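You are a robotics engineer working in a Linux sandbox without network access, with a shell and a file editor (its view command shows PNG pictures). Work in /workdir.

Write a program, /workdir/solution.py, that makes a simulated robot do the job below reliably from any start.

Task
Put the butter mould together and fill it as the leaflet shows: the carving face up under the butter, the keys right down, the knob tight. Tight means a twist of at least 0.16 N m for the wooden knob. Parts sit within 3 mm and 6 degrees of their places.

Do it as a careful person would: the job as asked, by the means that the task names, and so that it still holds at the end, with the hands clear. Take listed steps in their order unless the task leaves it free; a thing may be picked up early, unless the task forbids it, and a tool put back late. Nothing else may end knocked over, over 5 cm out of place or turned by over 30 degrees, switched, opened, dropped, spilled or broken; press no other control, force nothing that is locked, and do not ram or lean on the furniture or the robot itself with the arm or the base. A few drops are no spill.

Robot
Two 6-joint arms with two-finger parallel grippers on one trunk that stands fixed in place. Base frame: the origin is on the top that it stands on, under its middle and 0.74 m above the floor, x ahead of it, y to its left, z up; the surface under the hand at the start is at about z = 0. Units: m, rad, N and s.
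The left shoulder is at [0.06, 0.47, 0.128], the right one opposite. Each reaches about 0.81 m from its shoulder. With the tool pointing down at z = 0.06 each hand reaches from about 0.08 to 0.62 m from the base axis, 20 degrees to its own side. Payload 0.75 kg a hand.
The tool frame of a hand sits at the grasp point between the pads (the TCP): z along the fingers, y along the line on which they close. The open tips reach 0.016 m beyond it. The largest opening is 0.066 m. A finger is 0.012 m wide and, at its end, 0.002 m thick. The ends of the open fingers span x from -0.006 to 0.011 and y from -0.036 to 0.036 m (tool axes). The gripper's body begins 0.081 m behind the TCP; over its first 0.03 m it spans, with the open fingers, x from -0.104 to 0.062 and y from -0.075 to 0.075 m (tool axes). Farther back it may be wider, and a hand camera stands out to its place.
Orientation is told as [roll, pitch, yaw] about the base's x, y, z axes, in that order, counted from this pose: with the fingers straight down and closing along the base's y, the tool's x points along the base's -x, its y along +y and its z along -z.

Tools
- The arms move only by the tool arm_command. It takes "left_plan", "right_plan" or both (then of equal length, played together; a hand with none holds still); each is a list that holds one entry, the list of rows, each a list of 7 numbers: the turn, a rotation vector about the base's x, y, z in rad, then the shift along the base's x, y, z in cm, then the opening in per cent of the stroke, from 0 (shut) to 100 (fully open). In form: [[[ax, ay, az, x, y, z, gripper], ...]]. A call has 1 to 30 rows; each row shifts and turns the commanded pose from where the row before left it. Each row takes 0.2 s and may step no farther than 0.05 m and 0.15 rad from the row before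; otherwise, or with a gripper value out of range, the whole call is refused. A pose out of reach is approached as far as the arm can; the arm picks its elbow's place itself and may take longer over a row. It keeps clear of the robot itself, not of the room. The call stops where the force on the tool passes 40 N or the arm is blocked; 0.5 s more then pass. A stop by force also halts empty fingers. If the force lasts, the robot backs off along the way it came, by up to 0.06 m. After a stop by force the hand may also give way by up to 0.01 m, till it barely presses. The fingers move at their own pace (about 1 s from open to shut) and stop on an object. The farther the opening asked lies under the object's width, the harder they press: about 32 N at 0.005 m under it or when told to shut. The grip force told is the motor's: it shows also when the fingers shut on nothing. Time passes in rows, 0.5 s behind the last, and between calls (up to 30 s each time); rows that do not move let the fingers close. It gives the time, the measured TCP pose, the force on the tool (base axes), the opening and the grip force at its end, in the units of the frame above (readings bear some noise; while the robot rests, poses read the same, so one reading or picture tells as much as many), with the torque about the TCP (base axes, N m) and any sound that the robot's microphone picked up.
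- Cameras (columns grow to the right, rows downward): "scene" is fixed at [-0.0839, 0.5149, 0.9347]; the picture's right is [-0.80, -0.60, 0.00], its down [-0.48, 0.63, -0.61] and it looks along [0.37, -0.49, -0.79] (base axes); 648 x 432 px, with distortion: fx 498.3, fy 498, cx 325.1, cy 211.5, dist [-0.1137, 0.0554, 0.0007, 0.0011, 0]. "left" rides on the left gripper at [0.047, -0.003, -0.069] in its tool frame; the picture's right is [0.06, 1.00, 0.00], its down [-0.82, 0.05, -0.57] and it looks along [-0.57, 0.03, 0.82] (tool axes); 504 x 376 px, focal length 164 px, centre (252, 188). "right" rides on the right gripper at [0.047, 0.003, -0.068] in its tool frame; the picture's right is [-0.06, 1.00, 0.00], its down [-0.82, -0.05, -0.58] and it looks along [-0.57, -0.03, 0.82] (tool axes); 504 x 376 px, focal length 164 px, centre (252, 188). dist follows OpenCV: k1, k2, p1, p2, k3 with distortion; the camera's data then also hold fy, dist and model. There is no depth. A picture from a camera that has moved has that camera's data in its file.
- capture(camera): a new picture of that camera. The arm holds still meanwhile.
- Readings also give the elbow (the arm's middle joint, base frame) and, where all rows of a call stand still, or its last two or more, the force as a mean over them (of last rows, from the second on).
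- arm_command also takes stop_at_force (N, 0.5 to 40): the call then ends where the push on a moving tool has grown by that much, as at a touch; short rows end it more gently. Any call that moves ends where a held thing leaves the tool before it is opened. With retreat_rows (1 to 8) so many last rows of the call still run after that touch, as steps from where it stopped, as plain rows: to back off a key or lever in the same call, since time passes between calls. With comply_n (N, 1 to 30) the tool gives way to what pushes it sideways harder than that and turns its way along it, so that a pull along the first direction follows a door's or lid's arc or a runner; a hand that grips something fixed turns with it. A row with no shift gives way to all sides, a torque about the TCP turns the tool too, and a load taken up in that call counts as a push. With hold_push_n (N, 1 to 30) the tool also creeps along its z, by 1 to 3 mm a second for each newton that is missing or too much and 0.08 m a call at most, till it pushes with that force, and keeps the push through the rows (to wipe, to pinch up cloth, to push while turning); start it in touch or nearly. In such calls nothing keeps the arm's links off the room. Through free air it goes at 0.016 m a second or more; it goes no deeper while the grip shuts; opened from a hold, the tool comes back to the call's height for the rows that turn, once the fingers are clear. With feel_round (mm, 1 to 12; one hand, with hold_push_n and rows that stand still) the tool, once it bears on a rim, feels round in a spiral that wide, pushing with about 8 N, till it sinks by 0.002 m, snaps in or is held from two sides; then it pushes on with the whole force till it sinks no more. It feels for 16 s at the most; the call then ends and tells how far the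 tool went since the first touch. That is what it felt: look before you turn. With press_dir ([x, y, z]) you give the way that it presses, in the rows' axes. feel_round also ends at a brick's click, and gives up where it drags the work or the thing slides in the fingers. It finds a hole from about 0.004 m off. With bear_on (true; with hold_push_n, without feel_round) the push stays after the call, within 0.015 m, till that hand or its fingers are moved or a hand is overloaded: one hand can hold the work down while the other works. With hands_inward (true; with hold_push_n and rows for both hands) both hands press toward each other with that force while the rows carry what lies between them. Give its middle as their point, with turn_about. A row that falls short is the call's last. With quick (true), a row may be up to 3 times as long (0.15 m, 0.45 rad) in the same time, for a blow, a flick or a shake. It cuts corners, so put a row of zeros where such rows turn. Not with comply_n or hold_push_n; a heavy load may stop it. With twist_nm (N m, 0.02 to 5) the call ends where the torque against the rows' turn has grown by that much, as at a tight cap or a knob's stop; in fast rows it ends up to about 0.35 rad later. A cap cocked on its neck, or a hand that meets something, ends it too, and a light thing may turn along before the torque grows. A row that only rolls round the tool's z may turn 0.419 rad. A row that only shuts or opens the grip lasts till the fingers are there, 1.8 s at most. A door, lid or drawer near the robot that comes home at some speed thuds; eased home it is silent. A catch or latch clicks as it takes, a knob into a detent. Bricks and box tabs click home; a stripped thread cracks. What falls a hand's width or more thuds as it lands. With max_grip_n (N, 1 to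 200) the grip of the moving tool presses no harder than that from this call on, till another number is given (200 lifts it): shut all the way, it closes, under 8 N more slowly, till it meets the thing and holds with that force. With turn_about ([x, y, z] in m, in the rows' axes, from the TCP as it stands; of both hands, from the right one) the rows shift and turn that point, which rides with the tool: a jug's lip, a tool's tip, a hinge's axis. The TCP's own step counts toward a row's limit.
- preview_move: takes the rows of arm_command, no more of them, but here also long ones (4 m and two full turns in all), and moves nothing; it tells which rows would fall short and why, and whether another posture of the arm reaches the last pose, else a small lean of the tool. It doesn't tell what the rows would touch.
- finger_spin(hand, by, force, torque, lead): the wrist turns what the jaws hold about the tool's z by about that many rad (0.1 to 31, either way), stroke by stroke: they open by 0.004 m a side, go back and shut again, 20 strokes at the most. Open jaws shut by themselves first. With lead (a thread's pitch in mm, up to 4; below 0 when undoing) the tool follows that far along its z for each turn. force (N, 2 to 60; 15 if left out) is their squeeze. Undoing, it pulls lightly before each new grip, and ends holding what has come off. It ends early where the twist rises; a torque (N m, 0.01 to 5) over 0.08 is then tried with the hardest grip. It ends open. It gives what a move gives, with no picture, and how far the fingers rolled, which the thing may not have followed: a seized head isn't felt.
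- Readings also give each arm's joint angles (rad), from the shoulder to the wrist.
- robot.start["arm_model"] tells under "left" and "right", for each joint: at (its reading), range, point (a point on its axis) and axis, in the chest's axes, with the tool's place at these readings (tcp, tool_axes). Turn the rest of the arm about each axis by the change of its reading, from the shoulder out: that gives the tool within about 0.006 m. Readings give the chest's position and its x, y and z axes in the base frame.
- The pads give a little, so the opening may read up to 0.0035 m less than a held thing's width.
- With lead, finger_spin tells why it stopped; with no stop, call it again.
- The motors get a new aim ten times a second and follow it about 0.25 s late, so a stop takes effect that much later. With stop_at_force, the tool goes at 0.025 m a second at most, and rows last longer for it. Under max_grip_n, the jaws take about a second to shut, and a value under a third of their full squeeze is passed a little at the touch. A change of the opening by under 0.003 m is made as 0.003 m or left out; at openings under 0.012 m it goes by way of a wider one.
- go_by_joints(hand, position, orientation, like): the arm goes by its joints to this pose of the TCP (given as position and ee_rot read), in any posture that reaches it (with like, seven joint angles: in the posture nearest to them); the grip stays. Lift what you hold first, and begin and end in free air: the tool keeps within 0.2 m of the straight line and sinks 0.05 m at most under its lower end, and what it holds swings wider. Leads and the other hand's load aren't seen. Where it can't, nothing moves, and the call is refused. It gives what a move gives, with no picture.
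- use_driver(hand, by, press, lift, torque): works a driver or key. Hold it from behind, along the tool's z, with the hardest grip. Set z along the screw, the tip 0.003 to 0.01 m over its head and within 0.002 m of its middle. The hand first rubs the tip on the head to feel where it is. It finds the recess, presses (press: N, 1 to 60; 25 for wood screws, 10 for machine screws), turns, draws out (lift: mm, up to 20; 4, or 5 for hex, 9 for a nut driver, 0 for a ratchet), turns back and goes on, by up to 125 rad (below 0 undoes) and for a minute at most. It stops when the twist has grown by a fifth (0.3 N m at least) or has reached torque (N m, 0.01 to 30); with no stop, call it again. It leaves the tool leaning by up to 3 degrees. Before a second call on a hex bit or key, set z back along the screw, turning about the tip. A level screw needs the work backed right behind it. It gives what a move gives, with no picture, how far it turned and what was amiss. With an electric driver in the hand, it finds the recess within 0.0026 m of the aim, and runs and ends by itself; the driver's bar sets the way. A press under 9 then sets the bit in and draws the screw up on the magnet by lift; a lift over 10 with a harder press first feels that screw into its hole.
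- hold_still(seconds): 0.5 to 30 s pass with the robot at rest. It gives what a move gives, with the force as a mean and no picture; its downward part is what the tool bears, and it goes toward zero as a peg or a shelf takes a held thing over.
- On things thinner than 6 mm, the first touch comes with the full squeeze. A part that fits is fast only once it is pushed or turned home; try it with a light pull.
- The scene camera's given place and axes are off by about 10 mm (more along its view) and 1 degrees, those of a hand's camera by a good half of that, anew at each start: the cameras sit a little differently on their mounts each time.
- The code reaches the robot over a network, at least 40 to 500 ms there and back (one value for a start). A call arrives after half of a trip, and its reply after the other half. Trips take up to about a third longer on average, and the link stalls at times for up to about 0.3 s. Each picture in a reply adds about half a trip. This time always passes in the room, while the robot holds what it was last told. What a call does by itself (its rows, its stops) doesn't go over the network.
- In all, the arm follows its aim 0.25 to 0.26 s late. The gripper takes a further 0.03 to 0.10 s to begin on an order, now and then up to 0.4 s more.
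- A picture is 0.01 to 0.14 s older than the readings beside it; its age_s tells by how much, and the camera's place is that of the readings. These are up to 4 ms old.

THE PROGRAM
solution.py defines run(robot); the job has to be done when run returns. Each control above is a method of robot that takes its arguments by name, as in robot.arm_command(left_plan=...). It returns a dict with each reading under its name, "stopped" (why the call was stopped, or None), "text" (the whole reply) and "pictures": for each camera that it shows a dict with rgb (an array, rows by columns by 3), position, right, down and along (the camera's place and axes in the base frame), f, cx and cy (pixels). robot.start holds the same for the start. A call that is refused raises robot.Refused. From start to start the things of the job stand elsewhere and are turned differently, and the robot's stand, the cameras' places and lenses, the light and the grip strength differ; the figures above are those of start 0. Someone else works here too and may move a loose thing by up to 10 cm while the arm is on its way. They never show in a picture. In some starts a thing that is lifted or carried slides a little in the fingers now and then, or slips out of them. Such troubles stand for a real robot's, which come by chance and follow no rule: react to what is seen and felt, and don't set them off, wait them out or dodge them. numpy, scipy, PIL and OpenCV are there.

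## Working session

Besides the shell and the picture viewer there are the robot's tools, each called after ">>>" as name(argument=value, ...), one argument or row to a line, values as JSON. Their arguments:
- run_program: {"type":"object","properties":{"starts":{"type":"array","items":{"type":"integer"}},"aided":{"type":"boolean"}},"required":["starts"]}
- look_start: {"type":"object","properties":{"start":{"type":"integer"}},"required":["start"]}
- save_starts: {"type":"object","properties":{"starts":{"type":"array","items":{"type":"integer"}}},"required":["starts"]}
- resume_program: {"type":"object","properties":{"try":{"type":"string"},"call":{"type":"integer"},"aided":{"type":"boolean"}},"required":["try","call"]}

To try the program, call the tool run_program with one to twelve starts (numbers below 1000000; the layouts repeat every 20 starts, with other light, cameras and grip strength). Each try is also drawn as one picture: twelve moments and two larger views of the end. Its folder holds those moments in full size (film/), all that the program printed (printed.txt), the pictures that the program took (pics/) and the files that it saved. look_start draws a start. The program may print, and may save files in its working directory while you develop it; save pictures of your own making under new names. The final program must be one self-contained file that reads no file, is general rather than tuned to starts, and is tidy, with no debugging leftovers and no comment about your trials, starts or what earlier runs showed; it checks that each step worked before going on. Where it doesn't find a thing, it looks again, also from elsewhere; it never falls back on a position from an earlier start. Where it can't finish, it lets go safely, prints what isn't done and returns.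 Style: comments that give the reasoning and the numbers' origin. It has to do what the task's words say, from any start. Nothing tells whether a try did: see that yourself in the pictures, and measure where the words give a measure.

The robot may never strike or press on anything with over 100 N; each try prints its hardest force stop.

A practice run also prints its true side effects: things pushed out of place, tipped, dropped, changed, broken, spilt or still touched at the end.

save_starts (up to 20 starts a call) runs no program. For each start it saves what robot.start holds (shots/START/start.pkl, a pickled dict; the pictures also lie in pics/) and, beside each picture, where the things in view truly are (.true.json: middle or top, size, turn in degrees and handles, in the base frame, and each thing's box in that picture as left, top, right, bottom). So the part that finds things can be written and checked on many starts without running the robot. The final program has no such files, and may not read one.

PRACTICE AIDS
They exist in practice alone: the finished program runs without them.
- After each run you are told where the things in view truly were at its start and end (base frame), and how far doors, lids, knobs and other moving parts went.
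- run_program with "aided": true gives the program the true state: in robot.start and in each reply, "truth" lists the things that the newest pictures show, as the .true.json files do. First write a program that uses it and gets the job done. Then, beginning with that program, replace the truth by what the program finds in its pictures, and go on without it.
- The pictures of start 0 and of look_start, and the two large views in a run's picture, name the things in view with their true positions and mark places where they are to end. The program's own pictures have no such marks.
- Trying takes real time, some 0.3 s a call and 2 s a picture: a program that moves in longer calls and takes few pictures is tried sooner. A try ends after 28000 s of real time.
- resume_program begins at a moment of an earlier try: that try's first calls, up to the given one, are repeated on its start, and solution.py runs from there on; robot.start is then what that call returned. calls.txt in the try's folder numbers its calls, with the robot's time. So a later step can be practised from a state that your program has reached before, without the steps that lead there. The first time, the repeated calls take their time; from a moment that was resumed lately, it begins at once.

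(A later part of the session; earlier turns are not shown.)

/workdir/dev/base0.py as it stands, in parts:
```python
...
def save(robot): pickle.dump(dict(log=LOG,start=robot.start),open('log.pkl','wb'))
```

>>> run_program(
  starts=[124,125,126,127,128,129,130,131,132,133],
)

```text
start 124: the program ran to its end; ended at 3701 s after 1609 calls; force stops 0; side effects: none; picture: runs/053_start124/film.png
truly, at the start (base frame, m): mould plinth middle [0.335, 0.015, 0.011], turned -90.0 degrees; end board middle [0.302, 0.25, 0.045], turned -90.0 degrees; side board middle [0.262, 0.38, 0.041], turned -90.0 degrees; end board middle [0.302, 0.345, 0.045], turned -3.0 degrees; side board middle [0.347, 0.38, 0.041], turned -90.0 degrees; walnut key middle [0.251, -0.155, 0.046], turned -90.0 degrees; walnut key middle [0.25, -0.215, 0.046], turned -90.0 degrees; walnut key middle [0.25, -0.275, 0.046], turned -90.0 degrees; walnut key middle [0.25, -0.335, 0.046], turned -90.0 degrees; carved block middle [0.479, 0.311, 0.016], turned -25.0 degrees; butter block middle [0.422, -0.161, 0.029], turned 15.0 degrees; presser plate middle [0.502, -0.324, 0.032], turned -180.0 degrees; wooden knob middle [0.472, -0.26, 0.027], turned -90.0 degrees; butter board middle [0.362, -0.28, 0.016], turned -90.0 degrees; mould board middle [0.362, 0.31, 0.011], turned -90.0 degrees; butter mould leaflet middle [0.635, 0.015, 0.133], turned -90.0 degrees
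truly, at the end (base frame, m): mould plinth middle [0.342, 0.01, 0.011], turned -89.0 degrees; end board middle [0.343, -0.05, 0.049], turned -89.0 degrees; side board middle [0.377, 0.009, 0.053], turned -89.0 degrees; end board middle [0.341, 0.068, 0.049], turned 91.0 degrees; side board middle [0.307, 0.008, 0.053], turned -89.0 degrees; walnut key middle [0.392, 0.069, 0.066], turned -89.0 degrees; walnut key middle [0.29, 0.067, 0.066], turned 91.0 degrees; walnut key middle [0.393, -0.05, 0.066], turned -89.0 degrees; walnut key middle [0.292, -0.051, 0.066], turned 91.0 degrees; butter block middle [0.342, 0.008, 0.053], turned 91.0 degrees; presser plate middle [0.268, 0.482, 0.032], turned -154.0 degrees; wooden knob middle [0.254, 0.511, 0.021], turned -142.0 degrees; mould board middle [0.361, 0.31, 0.011], turned -90.0 degrees; butter board middle [0.362, -0.28, 0.016], turned -90.0 degrees
Trouble: the left arm was stopped in row 6 (left hand): the held thing left the tool; the commanded pose is now the measured one.
Trouble: the knob does not go in.
Trouble: the knob does not go in.
Trouble: the knob has slipped out.
Trouble: the knob does not go in.
Trouble: the knob has slipped out.
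Trouble: the knob was not found.
Trouble: the knob was not found.
Trouble: the knob was not found.
Trouble: the knob was not found.
Trouble: the knob was not found.
Trouble: the knob was not found.
Trouble: the knob was not found.
Trouble: the knob was not found.
Trouble: the knob was not found.
Trouble: the knob was not found.
Trouble: the knob was not found.
Trouble: the knob was not found.
Trouble: the knob was not found.
Trouble: the knob was not found.
Not done: knob.

start 125: the program ran to its end; ended at 1224 s after 663 calls; force stops 0; side effects: none; picture: runs/053_start125/film.png
truly, at the start (base frame, m): mould plinth middle [0.335, 0.015, 0.011], turned -90.0 degrees; end board middle [0.301, 0.412, 0.045], turned 2.0 degrees; side board middle [0.262, 0.38, 0.041], turned -90.0 degrees; end board middle [0.302, 0.18, 0.045], turned -90.0 degrees; side board middle [0.347, 0.38, 0.041], turned -90.0 degrees; walnut key middle [0.251, -0.155, 0.046], turned -90.0 degrees; walnut key middle [0.25, -0.215, 0.046], turned -90.0 degrees; walnut key middle [0.25, -0.275, 0.046], turned -90.0 degrees; walnut key middle [0.25, -0.335, 0.046], turned -90.0 degrees; carved block middle [0.482, 0.341, 0.016], turned 61.0 degrees; butter block middle [0.472, -0.088, 0.027], turned 88.0 degrees; presser plate middle [0.385, -0.388, 0.032], turned -15.0 degrees; wooden knob middle [0.472, -0.26, 0.027], turned -90.0 degrees; butter board middle [0.362, -0.28, 0.016], turned -90.0 degrees; mould board middle [0.362, 0.31, 0.011], turned -90.0 degrees; butter mould leaflet middle [0.635, 0.015, 0.133], turned -90.0 degrees
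truly, at the end (base frame, m): mould plinth middle [0.335, 0.015, 0.011], turned -90.0 degrees; end board middle [0.335, 0.073, 0.049], turned -90.0 degrees; side board middle [0.37, 0.014, 0.053], turned -90.0 degrees; end board middle [0.335, -0.045, 0.049], turned -91.0 degrees; side board middle [0.3, 0.014, 0.053], turned -90.0 degrees; walnut key middle [0.386, 0.073, 0.066], turned -90.0 degrees; walnut key middle [0.285, 0.073, 0.066], turned 90.0 degrees; walnut key middle [0.385, -0.046, 0.066], turned -90.0 degrees; walnut key middle [0.284, -0.045, 0.066], turned 90.0 degrees; butter block middle [0.336, 0.013, 0.053], turned 89.0 degrees; presser plate middle [0.335, 0.013, 0.094], turned 88.0 degrees; wooden knob middle [0.335, 0.013, 0.121], turned -82.0 degrees; mould board middle [0.361, 0.31, 0.011], turned -90.0 degrees; butter board middle [0.361, -0.28, 0.016], turned -90.0 degrees
The mould is together and filled, and the knob is tight.

start 126: the program ran to its end; ended at 1382 s after 716 calls; force stops 0; side effects: none; picture: runs/053_start126/film.png
truly, at the start (base frame, m): mould plinth middle [0.335, 0.015, 0.011], turned -90.0 degrees; end board middle [0.302, 0.25, 0.045], turned -90.0 degrees; side board middle [0.262, 0.38, 0.041], turned -90.0 degrees; end board middle [0.302, 0.18, 0.045], turned -90.0 degrees; side board middle [0.347, 0.38, 0.041], turned -90.0 degrees; walnut key middle [0.251, -0.155, 0.046], turned -90.0 degrees; walnut key middle [0.25, -0.215, 0.046], turned -90.0 degrees; walnut key middle [0.25, -0.275, 0.046], turned -90.0 degrees; walnut key middle [0.25, -0.335, 0.046], turned -90.0 degrees; carved block middle [0.506, 0.388, 0.016], turned -148.0 degrees; butter block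 middle [0.428, -0.164, 0.029], turned -70.0 degrees; presser plate middle [0.502, -0.345, 0.032], turned 24.0 degrees; wooden knob middle [0.472, -0.26, 0.027], turned -90.0 degrees; butter board middle [0.362, -0.28, 0.016], turned -90.0 degrees; mould board middle [0.362, 0.31, 0.011], turned -90.0 degrees; butter mould leaflet middle [0.635, 0.015, 0.133], turned -90.0 degrees
truly, at the end (base frame, m): mould plinth middle [0.335, 0.015, 0.011], turned -90.0 degrees; end board middle [0.335, -0.044, 0.049], turned -91.0 degrees; side board middle [0.37, 0.014, 0.053], turned -91.0 degrees; end board middle [0.335, 0.074, 0.049], turned -91.0 degrees; side board middle [0.3, 0.015, 0.053], turned -91.0 degrees; walnut key middle [0.386, 0.074, 0.066], turned -91.0 degrees; walnut key middle [0.285, 0.075, 0.066], turned 89.0 degrees; walnut key middle [0.385, -0.044, 0.066], turned -91.0 degrees; walnut key middle [0.284, -0.043, 0.066], turned 89.0 degrees; presser plate middle [0.335, 0.015, 0.094], turned 88.0 degrees; wooden knob middle [0.335, 0.015, 0.121], turned -79.0 degrees; mould board middle [0.361, 0.31, 0.011], turned -90.0 degrees; butter board middle [0.362, -0.28, 0.016], turned -90.0 degrees
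The mould is together and filled, and the knob is tight.

start 127: the program ran to its end; ended at 1322 s after 686 calls; force stops 0; side effects: none; picture: runs/053_start127/film.png
truly, at the start (base frame, m): mould plinth middle [0.335, -0.085, 0.011], turned -90.0 degrees; end board middle [0.302, 0.15, 0.045], turned -90.0 degrees; side board middle [0.262, 0.28, 0.041], turned -90.0 degrees; end board middle [0.302, 0.08, 0.045], turned -90.0 degrees; side board middle [0.347, 0.28, 0.041], turned -90.0 degrees; walnut key middle [0.251, -0.255, 0.046], turned -90.0 degrees; walnut key middle [0.25, -0.315, 0.046], turned -90.0 degrees; walnut key middle [0.25, -0.375, 0.046], turned -90.0 degrees; walnut key middle [0.25, -0.435, 0.046], turned -90.0 degrees; carved block middle [0.45, 0.304, 0.016], turned 81.0 degrees; butter block middle [0.344, -0.247, 0.029], turned -18.0 degrees; presser plate middle [0.374, -0.519, 0.032], turned -103.0 degrees; wooden knob middle [0.396, -0.359, 0.027], turned 143.0 degrees; mould board middle [0.362, 0.21, 0.011], turned -90.0 degrees; butter mould leaflet middle [0.635, -0.085, 0.133], turned -90.0 degrees; butter board middle [0.362, -0.38, 0.016], turned -90.0 degrees
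truly, at the end (base frame, m): mould plinth middle [0.334, -0.083, 0.011], turned -90.0 degrees; end board middle [0.334, -0.142, 0.049], turned -90.0 degrees; side board middle [0.369, -0.083, 0.053], turned -90.0 degrees; end board middle [0.334, -0.024, 0.049], turned -90.0 degrees; side board middle [0.3, -0.083, 0.053], turned -90.0 degrees; walnut key middle [0.385, -0.024, 0.066], turned -90.0 degrees; walnut key middle [0.284, -0.024, 0.066], turned 89.0 degrees; walnut key middle [0.385, -0.142, 0.066], turned -90.0 degrees; walnut key middle [0.284, -0.142, 0.066], turned 90.0 degrees; carved block middle [0.335, -0.083, 0.028], turned -90.0 degrees; butter block middle [0.334, -0.082, 0.053], turned -90.0 degrees; presser plate middle [0.334, -0.083, 0.094], turned -91.0 degrees; wooden knob middle [0.334, -0.083, 0.121], turned 86.0 degrees; butter board middle [0.362, -0.38, 0.016], turned -90.0 degrees; mould board middle [0.362, 0.21, 0.011], turned -90.0 degrees
The mould is together and filled, and the knob is tight.

start 128: the program ran to its end; ended at 1394 s after 703 calls; force stops 0; side effects: none; picture: runs/053_start128/film.png
truly, at the start (base frame, m): mould plinth middle [0.335, 0.015, 0.011], turned -90.0 degrees; end board middle [0.302, 0.25, 0.045], turned -90.0 degrees; side board middle [0.262, 0.38, 0.041], turned -90.0 degrees; end board middle [0.293, 0.161, 0.045], turned -104.0 degrees; side board middle [0.347, 0.38, 0.041], turned -90.0 degrees; walnut key middle [0.251, -0.155, 0.046], turned -90.0 degrees; walnut key middle [0.25, -0.215, 0.046], turned -90.0 degrees; walnut key middle [0.25, -0.275, 0.046], turned -90.0 degrees; walnut key middle [0.25, -0.335, 0.046], turned -90.0 degrees;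 carved block middle [0.449, 0.244, 0.016], turned -61.0 degrees; butter block middle [0.371, -0.163, 0.029], turned 2.0 degrees; presser plate middle [0.361, -0.32, 0.032], turned 25.0 degrees; wooden knob middle [0.455, -0.267, 0.027], turned -52.0 degrees; butter board middle [0.362, -0.28, 0.016], turned -90.0 degrees; mould board middle [0.362, 0.31, 0.011], turned -90.0 degrees; butter mould leaflet middle [0.635, 0.015, 0.133], turned -90.0 degrees
truly, at the end (base frame, m): mould plinth middle [0.335, 0.015, 0.011], turned -90.0 degrees; end board middle [0.335, 0.074, 0.049], turned -90.0 degrees; side board middle [0.369, 0.014, 0.053], turned -91.0 degrees; end board middle [0.334, -0.044, 0.049], turned -91.0 degrees; side board middle [0.3, 0.015, 0.053], turned -91.0 degrees; walnut key middle [0.386, 0.073, 0.066], turned -91.0 degrees; walnut key middle [0.285, 0.074, 0.066], turned 90.0 degrees; walnut key middle [0.385, -0.044, 0.066], turned -91.0 degrees; walnut key middle [0.284, -0.043, 0.066], turned 89.0 degrees; presser plate middle [0.335, 0.015, 0.094], turned 89.0 degrees; wooden knob middle [0.335, 0.015, 0.121], turned 131.0 degrees; mould board middle [0.362, 0.31, 0.011], turned -90.0 degrees; butter board middle [0.362, -0.28, 0.016], turned -90.0 degrees
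The mould is together and filled, and the knob is tight.

start 129: the program ran to its end; ended at 874 s after 298 calls; force stops 0; side effects: none; picture: runs/053_start129/film.png
truly, at the start (base frame, m): mould plinth middle [0.335, -0.085, 0.011], turned -90.0 degrees; end board middle [0.302, 0.15, 0.045], turned -90.0 degrees; side board middle [0.262, 0.28, 0.041], turned -90.0 degrees; end board middle [0.22, 0.358, 0.045], turned 173.0 degrees; side board middle [0.347, 0.28, 0.041], turned -90.0 degrees; walnut key middle [0.251, -0.255, 0.046], turned -90.0 degrees; walnut key middle [0.25, -0.315, 0.046], turned -90.0 degrees; walnut key middle [0.25, -0.375, 0.046], turned -90.0 degrees; walnut key middle [0.25, -0.435, 0.046], turned -90.0 degrees; carved block middle [0.455, 0.205, 0.016], turned -96.0 degrees; butter block middle [0.464, -0.269, 0.029], turned 92.0 degrees; presser plate middle [0.328, -0.543, 0.032], turned -115.0 degrees; wooden knob middle [0.386, -0.362, 0.027], turned 60.0 degrees; mould board middle [0.362, 0.21, 0.011], turned -90.0 degrees; butter board middle [0.362, -0.38, 0.016], turned -90.0 degrees; butter mould leaflet middle [0.635, -0.085, 0.133], turned -90.0 degrees
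truly, at the end (base frame, m): mould plinth middle [0.335, -0.085, 0.011], turned -90.0 degrees; end board middle [0.308, 0.175, 0.019], turned -158.0 degrees; side board middle [0.262, 0.281, 0.041], turned -90.0 degrees; end board middle [0.335, -0.145, 0.049], turned 90.0 degrees; side board middle [0.347, 0.281, 0.041], turned -90.0 degrees; walnut key middle [0.251, -0.255, 0.046], turned -90.0 degrees; walnut key middle [0.25, -0.315, 0.046], turned -90.0 degrees; walnut key middle [0.25, -0.375, 0.046], turned -90.0 degrees; walnut key middle [0.25, -0.435, 0.046], turned -90.0 degrees; carved block middle [0.455, 0.205, 0.016], turned -96.0 degrees; butter block middle [0.464, -0.269, 0.029], turned 92.0 degrees; presser plate middle [0.328, -0.543, 0.032], turned -115.0 degrees; wooden knob middle [0.386, -0.362, 0.027], turned 60.0 degrees; butter board middle [0.362, -0.38, 0.016], turned -90.0 degrees; mould board middle [0.362, 0.21, 0.011], turned -90.0 degrees
Trouble: the left arm was stopped in row 4 (left hand): the held thing left the tool; the commanded pose is now the measured one.
Trouble: there is no way to take the end board.
Trouble: there is no way to take the end board.
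Trouble: there is no way to take the end board.
Trouble: there is no way to take the end board.
Trouble: there is no way to take the end board.
Trouble: there is no way to take the end board.
Trouble: there is no way to take the end board.
Trouble: there is no way to take the end board.
Trouble: there is no way to take the end board.
Trouble: there is no way to take the end board.
Trouble: there is no way to take the end board.
Trouble: there is no way to take the end board.
Trouble: there is no way to take the end board.
Trouble: there is no way to take the end board.
Trouble: there is no way to take the end board.
Trouble: there is no way to take the end board.
Trouble: there is no way to take the end board.
Trouble: there is no way to take the end board.
Trouble: there is no way to take the end board.
Not done: end board, carved block, side board, side board, key, key, key, key, butter, presser, knob.

start 130: the program ran to its end; ended at 914 s after 321 calls; force stops 0; side effects: none; picture: runs/053_start130/film.png
truly, at the start (base frame, m): mould plinth middle [0.335, 0.015, 0.011], turned -90.0 degrees; end board middle [0.302, 0.25, 0.045], turned -90.0 degrees; side board middle [0.262, 0.38, 0.041], turned -90.0 degrees; end board middle [0.158, 0.163, 0.035], turned -95.0 degrees; side board middle [0.347, 0.38, 0.041], turned -90.0 degrees; walnut key middle [0.251, -0.155, 0.046], turned -90.0 degrees; walnut key middle [0.25, -0.215, 0.046], turned -90.0 degrees; walnut key middle [0.25, -0.275, 0.046], turned -90.0 degrees; walnut key middle [0.25, -0.335, 0.046], turned -90.0 degrees; carved block middle [0.464, 0.271, 0.016], turned 88.0 degrees; butter block middle [0.383, -0.176, 0.029], turned -4.0 degrees; presser plate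 middle [0.386, -0.377, 0.032], turned 14.0 degrees; wooden knob middle [0.472, -0.26, 0.027], turned -90.0 degrees; butter board middle [0.362, -0.28, 0.016], turned -90.0 degrees; mould board middle [0.362, 0.31, 0.011], turned -90.0 degrees; butter mould leaflet middle [0.635, 0.015, 0.133], turned -90.0 degrees
truly, at the end (base frame, m): mould plinth middle [0.335, 0.015, 0.011], turned -90.0 degrees; end board middle [0.335, -0.044, 0.049], turned -90.0 degrees; side board middle [0.262, 0.38, 0.041], turned -90.0 degrees; end board middle [0.083, 0.094, 0.009], turned -2.0 degrees; side board middle [0.347, 0.38, 0.041], turned -90.0 degrees; walnut key middle [0.251, -0.155, 0.046], turned -90.0 degrees; walnut key middle [0.25, -0.215, 0.046], turned -90.0 degrees; walnut key middle [0.25, -0.275, 0.046], turned -90.0 degrees; walnut key middle [0.25, -0.335, 0.046], turned -90.0 degrees; carved block middle [0.464, 0.271, 0.016], turned 88.0 degrees; butter block middle [0.383, -0.176, 0.029], turned -4.0 degrees; presser plate middle [0.386, -0.377, 0.032], turned 14.0 degrees; wooden knob middle [0.472, -0.26, 0.027], turned -90.0 degrees; mould board middle [0.362, 0.31, 0.011], turned -90.0 degrees; butter board middle [0.362, -0.28, 0.016], turned -90.0 degrees
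Trouble: the left arm was stopped in row 8 (left hand): the held thing left the tool; the commanded pose is now the measured one.
Trouble: the end board is not where it was.
Trouble: there is no way to take the end board.
Trouble: there is no way to take the end board.
Trouble: there is no way to take the end board.
Trouble: there is no way to take the end board.
Trouble: there is no way to take the end board.
Trouble: there is no way to take the end board.
Trouble: there is no way to take the end board.
Trouble: there is no way to take the end board.
Trouble: there is no way to take the end board.
Trouble: there is no way to take the end board.
Trouble: there is no way to take the end board.
Trouble: there is no way to take the end board.
Trouble: there is no way to take the end board.
Trouble: there is no way to take the end board.
Trouble: there is no way to take the end board.
Trouble: there is no way to take the end board.
Trouble: there is no way to take the end board.
Trouble: there is no way to take the end board.
Not done: end board, carved block, side board, side board, key, key, key, key, butter, presser, knob.

start 131: the program ran to its end; ended at 1300 s after 676 calls; force stops 0; side effects: none; picture: runs/053_start131/film.png
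truly, at the start (base frame, m): mould plinth middle [0.335, 0.065, 0.011], turned -90.0 degrees; end board middle [0.302, 0.3, 0.045], turned -90.0 degrees; side board middle [0.262, 0.43, 0.041], turned -90.0 degrees; end board middle [0.283, 0.239, 0.045], turned -95.0 degrees; side board middle [0.347, 0.43, 0.041], turned -90.0 degrees; walnut key middle [0.251, -0.105, 0.046], turned -90.0 degrees; walnut key middle [0.25, -0.165, 0.046], turned -90.0 degrees; walnut key middle [0.25, -0.225, 0.046], turned -90.0 degrees; walnut key middle [0.25, -0.285, 0.046], turned -90.0 degrees; carved block middle [0.468, 0.296, 0.016], turned 112.0 degrees; butter block middle [0.466, -0.123, 0.029], turned 59.0 degrees; presser plate middle [0.453, -0.348, 0.032], turned 13.0 degrees; wooden knob middle [0.472, -0.21, 0.027], turned -90.0 degrees; mould board middle [0.362, 0.36, 0.011], turned -90.0 degrees; butter board middle [0.362, -0.23, 0.016], turned -90.0 degrees; butter mould leaflet middle [0.635, 0.065, 0.133], turned -90.0 degrees
truly, at the end (base frame, m): mould plinth middle [0.334, 0.066, 0.011], turned -90.0 degrees; end board middle [0.334, 0.007, 0.049], turned -91.0 degrees; side board middle [0.369, 0.066, 0.053], turned -91.0 degrees; end board middle [0.335, 0.125, 0.049], turned -91.0 degrees; side board middle [0.3, 0.066, 0.053], turned -91.0 degrees; walnut key middle [0.384, 0.007, 0.066], turned -91.0 degrees; walnut key middle [0.283, 0.007, 0.066], turned 89.0 degrees; walnut key middle [0.386, 0.125, 0.066], turned -91.0 degrees; walnut key middle [0.285, 0.126, 0.066], turned 89.0 degrees; butter block middle [0.332, 0.066, 0.053], turned 89.0 degrees; presser plate middle [0.335, 0.066, 0.094], turned 88.0 degrees; wooden knob middle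 [0.335, 0.066, 0.121], turned 92.0 degrees; mould board middle [0.362, 0.36, 0.011], turned -90.0 degrees; butter board middle [0.361, -0.231, 0.016], turned -90.0 degrees
The mould is together and filled, and the knob is tight.

start 132: the program ran to its end; ended at 1413 s after 755 calls; force stops 0; side effects: none; picture: runs/053_start132/film.png
truly, at the start (base frame, m): mould plinth middle [0.335, 0.015, 0.011], turned -90.0 degrees; end board middle [0.302, 0.25, 0.045], turned -90.0 degrees; side board middle [0.262, 0.38, 0.041], turned -90.0 degrees; end board middle [0.302, 0.18, 0.045], turned -90.0 degrees; side board middle [0.347, 0.38, 0.041], turned -90.0 degrees; walnut key middle [0.251, -0.155, 0.046], turned -90.0 degrees; walnut key middle [0.25, -0.215, 0.046], turned -90.0 degrees; walnut key middle [0.25, -0.275, 0.046], turned -90.0 degrees; walnut key middle [0.25, -0.335, 0.046], turned -90.0 degrees; carved block middle [0.468, 0.261, 0.016], turned 127.0 degrees; butter block middle [0.404, -0.15, 0.029], turned 176.0 degrees; presser plate middle [0.346, -0.379, 0.032], turned -77.0 degrees; wooden knob middle [0.438, -0.272, 0.027], turned -167.0 degrees; butter board middle [0.362, -0.28, 0.016], turned -90.0 degrees; mould board middle [0.362, 0.31, 0.011], turned -90.0 degrees; butter mould leaflet middle [0.635, 0.015, 0.133], turned -90.0 degrees
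truly, at the end (base frame, m): mould plinth middle [0.327, 0.022, 0.011], turned -90.0 degrees; end board middle [0.327, -0.037, 0.049], turned -90.0 degrees; side board middle [0.362, 0.021, 0.053], turned 89.0 degrees; end board middle [0.328, 0.081, 0.049], turned -91.0 degrees; side board middle [0.293, 0.022, 0.053], turned -91.0 degrees; walnut key middle [0.378, 0.08, 0.066], turned -91.0 degrees; walnut key middle [0.277, 0.081, 0.066], turned 89.0 degrees; walnut key middle [0.377, -0.037, 0.066], turned -91.0 degrees; walnut key middle [0.276, -0.037, 0.066], turned 89.0 degrees; butter block middle [0.326, 0.02, 0.053], turned 90.0 degrees; presser plate middle [0.327, 0.022, 0.094], turned -92.0 degrees; wooden knob middle [0.327, 0.022, 0.121], turned 11.0 degrees; butter board middle [0.362, -0.28, 0.016], turned -90.0 degrees; mould board middle [0.362, 0.31, 0.011], turned -90.0 degrees
The mould is together and filled, and the knob is tight.

start 133: the program ran to its end; ended at 1321 s after 715 calls; force stops 0; side effects: none; picture: runs/053_start133/film.png
truly, at the start (base frame, m): mould plinth middle [0.335, 0.015, 0.011], turned -90.0 degrees; end board middle [0.302, 0.25, 0.045], turned -90.0 degrees; side board middle [0.262, 0.38, 0.041], turned -90.0 degrees; end board middle [0.162, 0.149, 0.035], turned -73.0 degrees; side board middle [0.347, 0.38, 0.041], turned -90.0 degrees; walnut key middle [0.251, -0.155, 0.046], turned -90.0 degrees; walnut key middle [0.25, -0.215, 0.046], turned -90.0 degrees; walnut key middle [0.25, -0.275, 0.046], turned -90.0 degrees; walnut key middle [0.25, -0.335, 0.046], turned -90.0 degrees; carved block middle [0.481, 0.289, 0.016], turned 110.0 degrees; butter block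 middle [0.343, -0.184, 0.029], turned 176.0 degrees; presser plate middle [0.37, -0.377, 0.032], turned 83.0 degrees; wooden knob middle [0.472, -0.26, 0.027], turned -90.0 degrees; mould board middle [0.362, 0.31, 0.011], turned -90.0 degrees; butter board middle [0.362, -0.28, 0.016], turned -90.0 degrees; butter mould leaflet middle [0.637, 0.004, 0.133], turned -90.0 degrees
truly, at the end (base frame, m): mould plinth middle [0.335, 0.015, 0.011], turned -90.0 degrees; end board middle [0.335, -0.044, 0.049], turned -90.0 degrees; side board middle [0.369, 0.014, 0.053], turned -90.0 degrees; end board middle [0.335, 0.074, 0.049], turned -90.0 degrees; side board middle [0.3, 0.015, 0.053], turned -90.0 degrees; walnut key middle [0.385, 0.073, 0.066], turned -90.0 degrees; walnut key middle [0.285, 0.073, 0.066], turned 90.0 degrees; walnut key middle [0.385, -0.044, 0.066], turned -90.0 degrees; walnut key middle [0.284, -0.044, 0.066], turned 89.0 degrees; presser plate middle [0.335, 0.014, 0.094], turned 88.0 degrees; wooden knob middle [0.335, 0.014, 0.121], turned 100.0 degrees; mould board middle [0.362, 0.31, 0.011], turned -90.0 degrees; butter board middle [0.362, -0.28, 0.016], turned -90.0 degrees
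The mould is together and filled, and the knob is tight.
```

View /workdir/runs/053_start129/film.png

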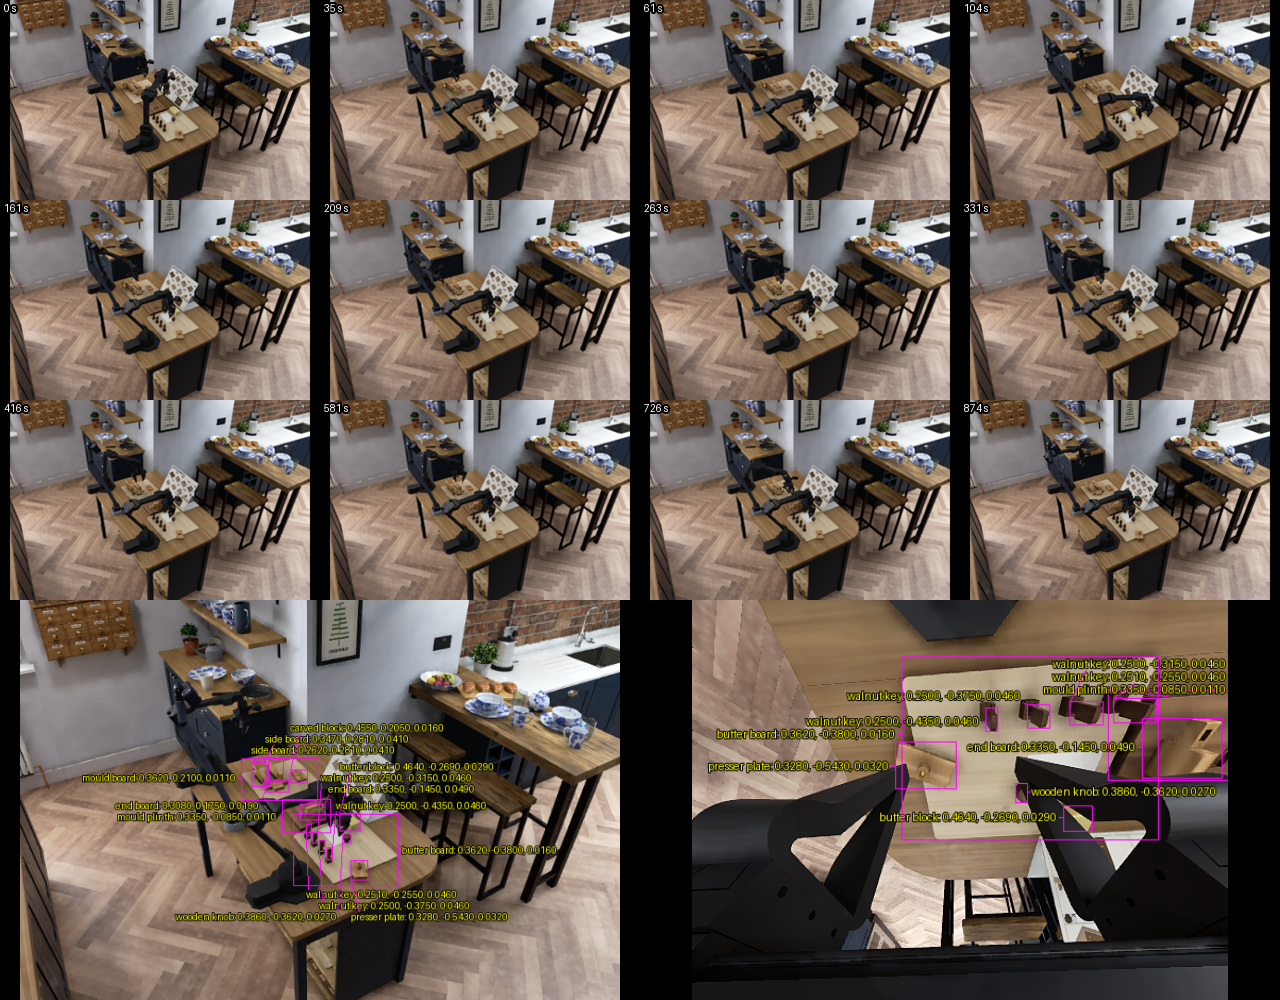

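View /workdir/runs/053_start130/film.png

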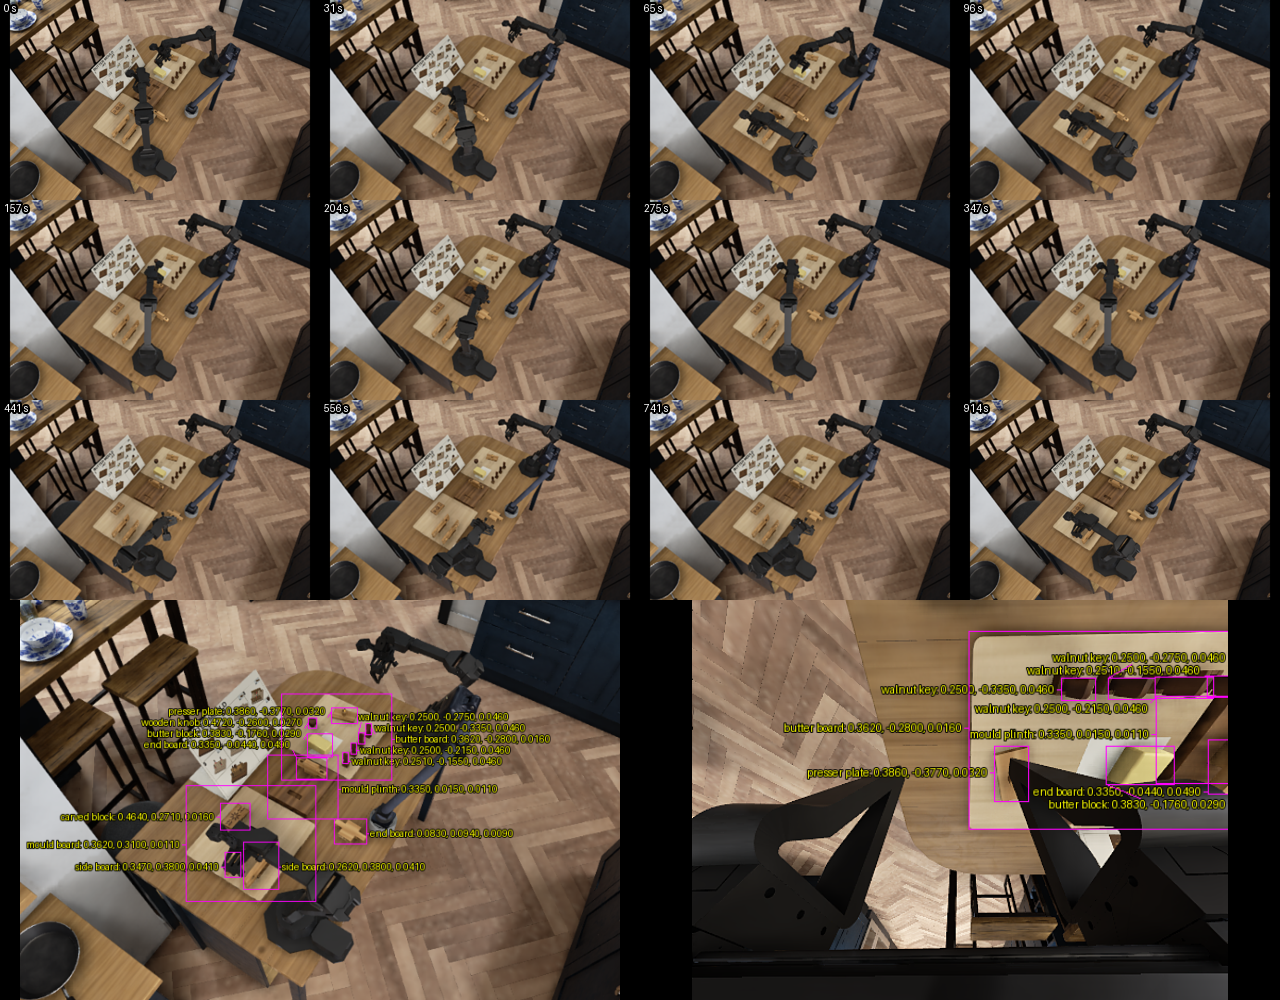

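```bash
cd /workdir; cat dev/pp.py; for s in 124 129 130; do grep -n "left the tool\|stopped" runs/053_start$s/calls.txt | head; ls runs/053_start$s/pics | wc -l; done; sed -n 70,90p runs/053_start129/calls.txt | cut -c1-150
```

```text
import sys,glob
from PIL import Image,ImageDraw
run=sys.argv[1];a,b=map(int,sys.argv[2].split(':'));cols=int(sys.argv[3]) if len(sys.argv)>3 else 4
sc=float(sys.argv[4]) if len(sys.argv)>4 else 0.9
fs=[f for f in sorted(glob.glob(f'/workdir/runs/{run}/pics/*.png'),key=lambda f:int(f.split('/')[-1].split('_')[0])) if a<=int(f.split('/')[-1].split('_')[0])<=b]
W,H=int(504*sc),int(330*sc)
im=Image.new('RGB',(W*cols,H*((len(fs)+cols-1)//cols)))
for i,f in enumerate(fs):
    p=Image.open(f).convert('RGB').crop((0,0,504,330)).resize((W,H),Image.BICUBIC).point(lambda v:255*(v/255)**0.8);ImageDraw.Draw(p).text((4,4),f.split('/')[-1],fill=(255,255,0))
    im.paste(p,((i%cols)*W,(i//cols)*H))
im.save('/workdir/pics/a.png');print(len(fs))
1062
220
222
70 204.0 s arm_command
71 205.9 s arm_command
72 208.3 s arm_command
73 208.6 s capture
74 216.0 s arm_command
75 217.1 s arm_command
76 217.4 s capture
77 221.2 s arm_command
78 221.5 s capture
79 223.9 s arm_command
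80 224.2 s capture
81 226.1 s arm_command
82 227.8 s arm_command
83 229.7 s arm_command
84 231.1 s arm_command
85 232.5 s arm_command
86 234.2 s arm_command
87 235.8 s arm_command
88 236.3 s capture
89 238.6 s arm_command
90 240.2 s arm_command
```

```bash
cd /workdir; ls runs/053_start124/pics | grep png | sed -n '135,215p' | tr '\n' ' '; python3 - <<'E'
import glob
from PIL import Image,ImageDraw
fs=sorted(glob.glob('/workdir/runs/053_start124/pics/*.png'),key=lambda f:int(f.split('/')[-1].split('_')[0]))
fs=fs[138:186];W,H=252,165;cols=8
im=Image.new('RGB',(W*cols,H*((len(fs)+cols-1)//cols)))
for i,f in enumerate(fs):
    p=Image.open(f).convert('RGB').crop((0,0,504,330)).resize((W,H),Image.BICUBIC).point(lambda v:255*(v/255)**0.8);ImageDraw.Draw(p).text((4,4),f.split('/')[-1],fill=(255,255,0))
    im.paste(p,((i%cols)*W,(i//cols)*H))
im.save('/workdir/pics/a.png')
E
```

```text
1229_right.png 1231_right.png 1233_right.png 1236_left.png 1238_left.png 1240_left.png 1242_left.png 1244_left.png 1246_left.png 1248_left.png 1250_left.png 1252_left.png 1257_right.png 1259_right.png 125_left.png 1263_right.png 1265_right.png 1267_right.png 1269_right.png 1271_right.png 1273_right.png 1275_right.png 1277_right.png 1279_right.png 1281_right.png 1284_left.png 1286_left.png 1288_left.png 1290_left.png 1292_left.png 1294_left.png 1296_left.png 1298_left.png 1300_left.png 1305_right.png 1307_right.png 1311_right.png 1313_right.png 1315_right.png 1317_right.png 1319_right.png 1321_right.png 1323_right.png 1325_right.png 1327_right.png 1329_right.png 1332_left.png 1334_left.png 1336_left.png 1338_left.png 1340_left.png 1342_left.png 1344_left.png 1346_left.png 1348_left.png 1353_right.png 1355_right.png 1359_right.png 135_left.png 1361_right.png 1363_right.png 1365_right.png 1367_right.png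 1369_right.png 1371_right.png 1373_right.png 1375_right.png 1377_right.png 1380_left.png 1382_left.png 1384_left.png 1386_left.png 1388_left.png 1390_left.png 1392_left.png 1394_left.png 1396_left.png 1401_right.png 1403_right.png 1406_right.png 1409_right.png 
```

View /workdir/pics/a.png

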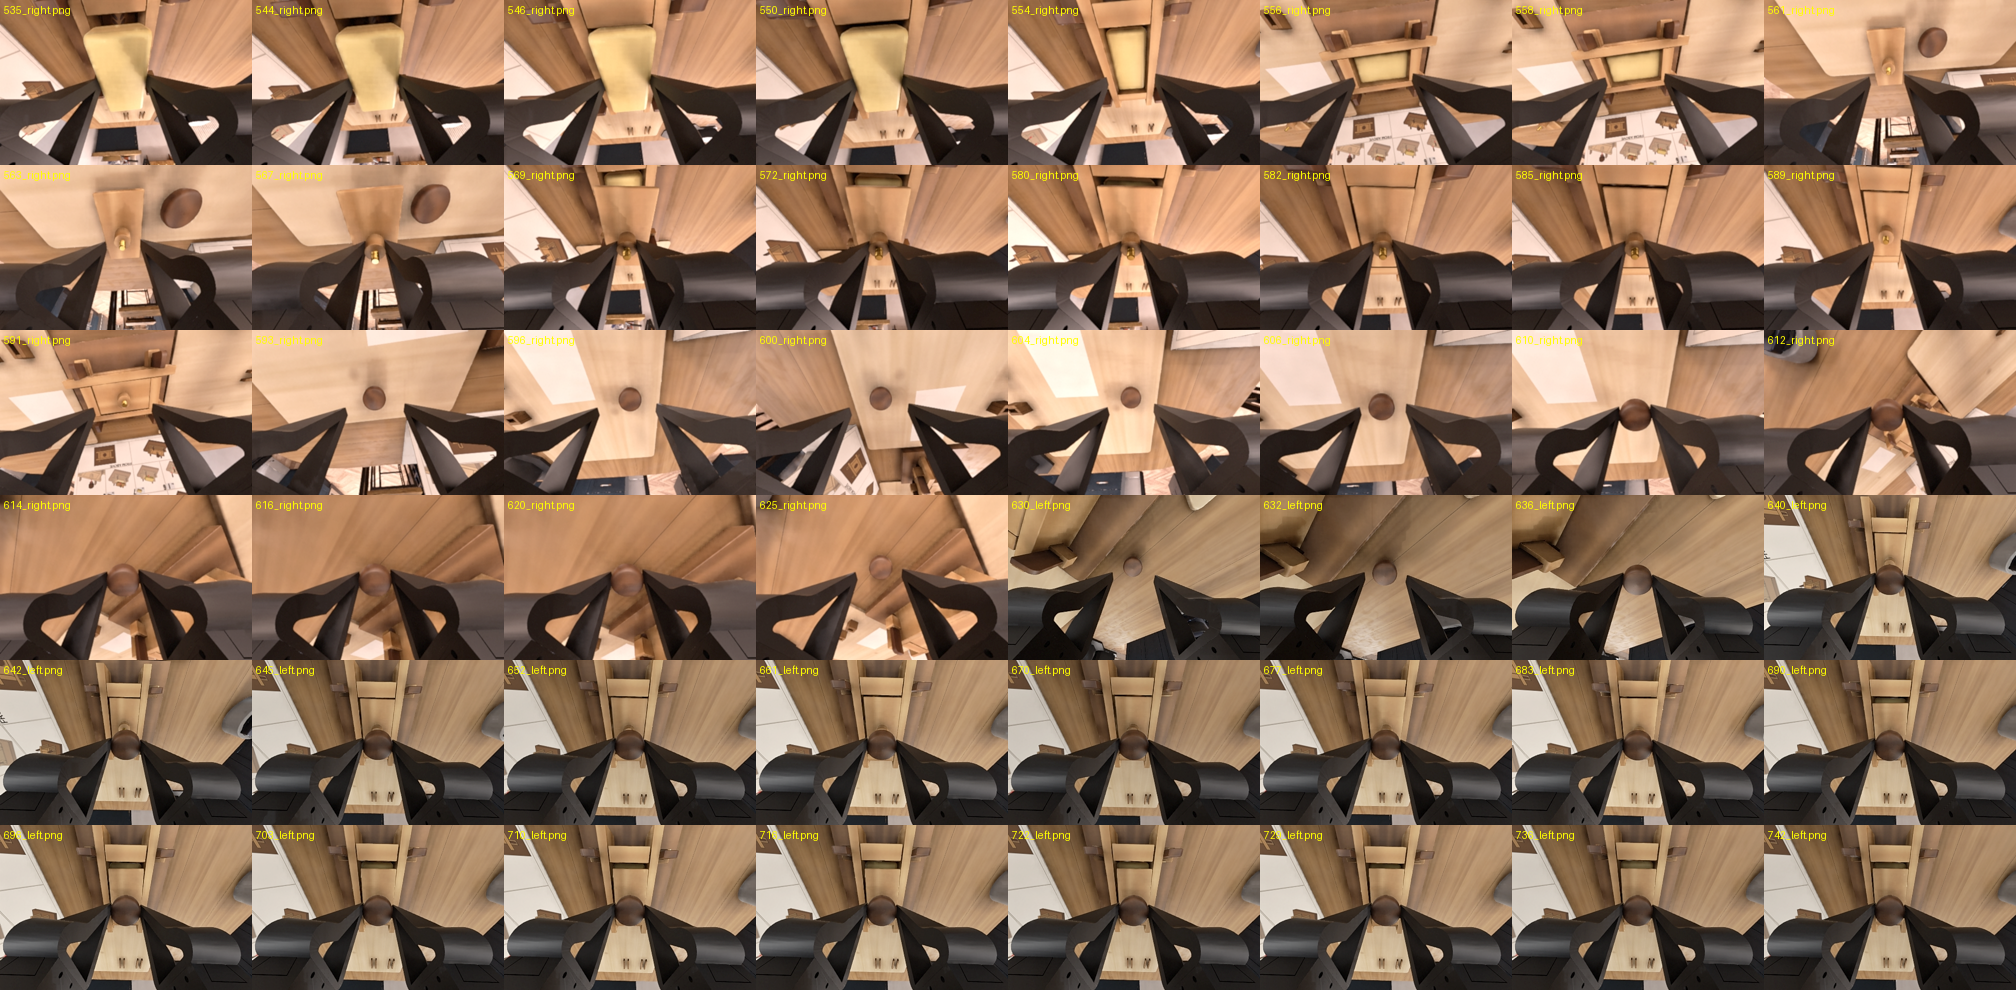

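```bash
cd /workdir; python3 - <<'E'
import glob
from PIL import Image,ImageDraw
fs=sorted(glob.glob('/workdir/runs/053_start124/pics/*.png'),key=lambda f:int(f.split('/')[-1].split('_')[0]))
n=lambda f:int(f.split('/')[-1].split('_')[0])
A=[f for f in fs if 640<=n(f)<=696]
B=[f for f in fs if 760<=n(f)<=1010];B=B[::max(1,len(B)//24+1)]
im=Image.new('RGB',(2000,1200))
for i,f in enumerate(A[:10]):
    p=Image.open(f).convert('RGB').crop((172,30,332,240)).resize((200,262),Image.BICUBIC).point(lambda v:255*(v/255)**0.8);ImageDraw.Draw(p).text((4,4),f.split('/')[-1],fill=(255,255,0));im.paste(p,(i*200,0))
for i,f in enumerate(B[:24]):
    p=Image.open(f).convert('RGB').crop((0,0,504,330)).resize((333,218),Image.BICUBIC).point(lambda v:255*(v/255)**0.8);ImageDraw.Draw(p).text((4,4),f.split('/')[-1],fill=(255,255,0));im.paste(p,(i%6*333,270+i//6*218))
im.save('/workdir/pics/a.png')
E
sed -n 636,692p runs/053_start124/calls.txt | awk '{printf "%s:%s:%s ",$1,$2,substr($4,1,3)}'
```

```text
636:1206.0:arm 637:1207.3:arm 638:1208.9:arm 639:1210.4:arm 640:1210.6:cap 641:1212.7:arm 642:1214.3:arm 643:1215.6:arm 644:1217.1:arm 645:1218.6:arm 646:1220.3:arm 647:1220.6:cap 648:1222.7:arm 649:1224.0:arm 650:1225.3:arm 651:1226.9:arm 652:1228.4:arm 653:1230.0:arm 654:1230.2:cap 655:1232.3:arm 656:1233.9:arm 657:1235.4:arm 658:1237.1:arm 659:1238.6:arm 660:1238.8:cap 661:1241.0:arm 662:1242.3:arm 663:1243.7:arm 664:1245.2:arm 665:1247.0:arm 666:1247.2:cap 667:1249.3:arm 668:1250.8:arm 669:1252.1:arm 670:1253.7:arm 671:1255.2:arm 672:1257.0:arm 673:1257.2:cap 674:1259.3:arm 675:1260.9:arm 676:1262.4:arm 677:1263.9:arm 678:1265.5:arm 679:1265.7:cap 680:1267.8:arm 681:1269.4:arm 682:1270.7:arm 683:1272.0:arm 684:1273.5:arm 685:1273.8:cap 686:1275.9:arm 687:1277.1:arm 688:1279.4:arm 689:1280.4:go_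 690:1286.8:arm 691:1292.3:arm 692:1292.5:cap 
```

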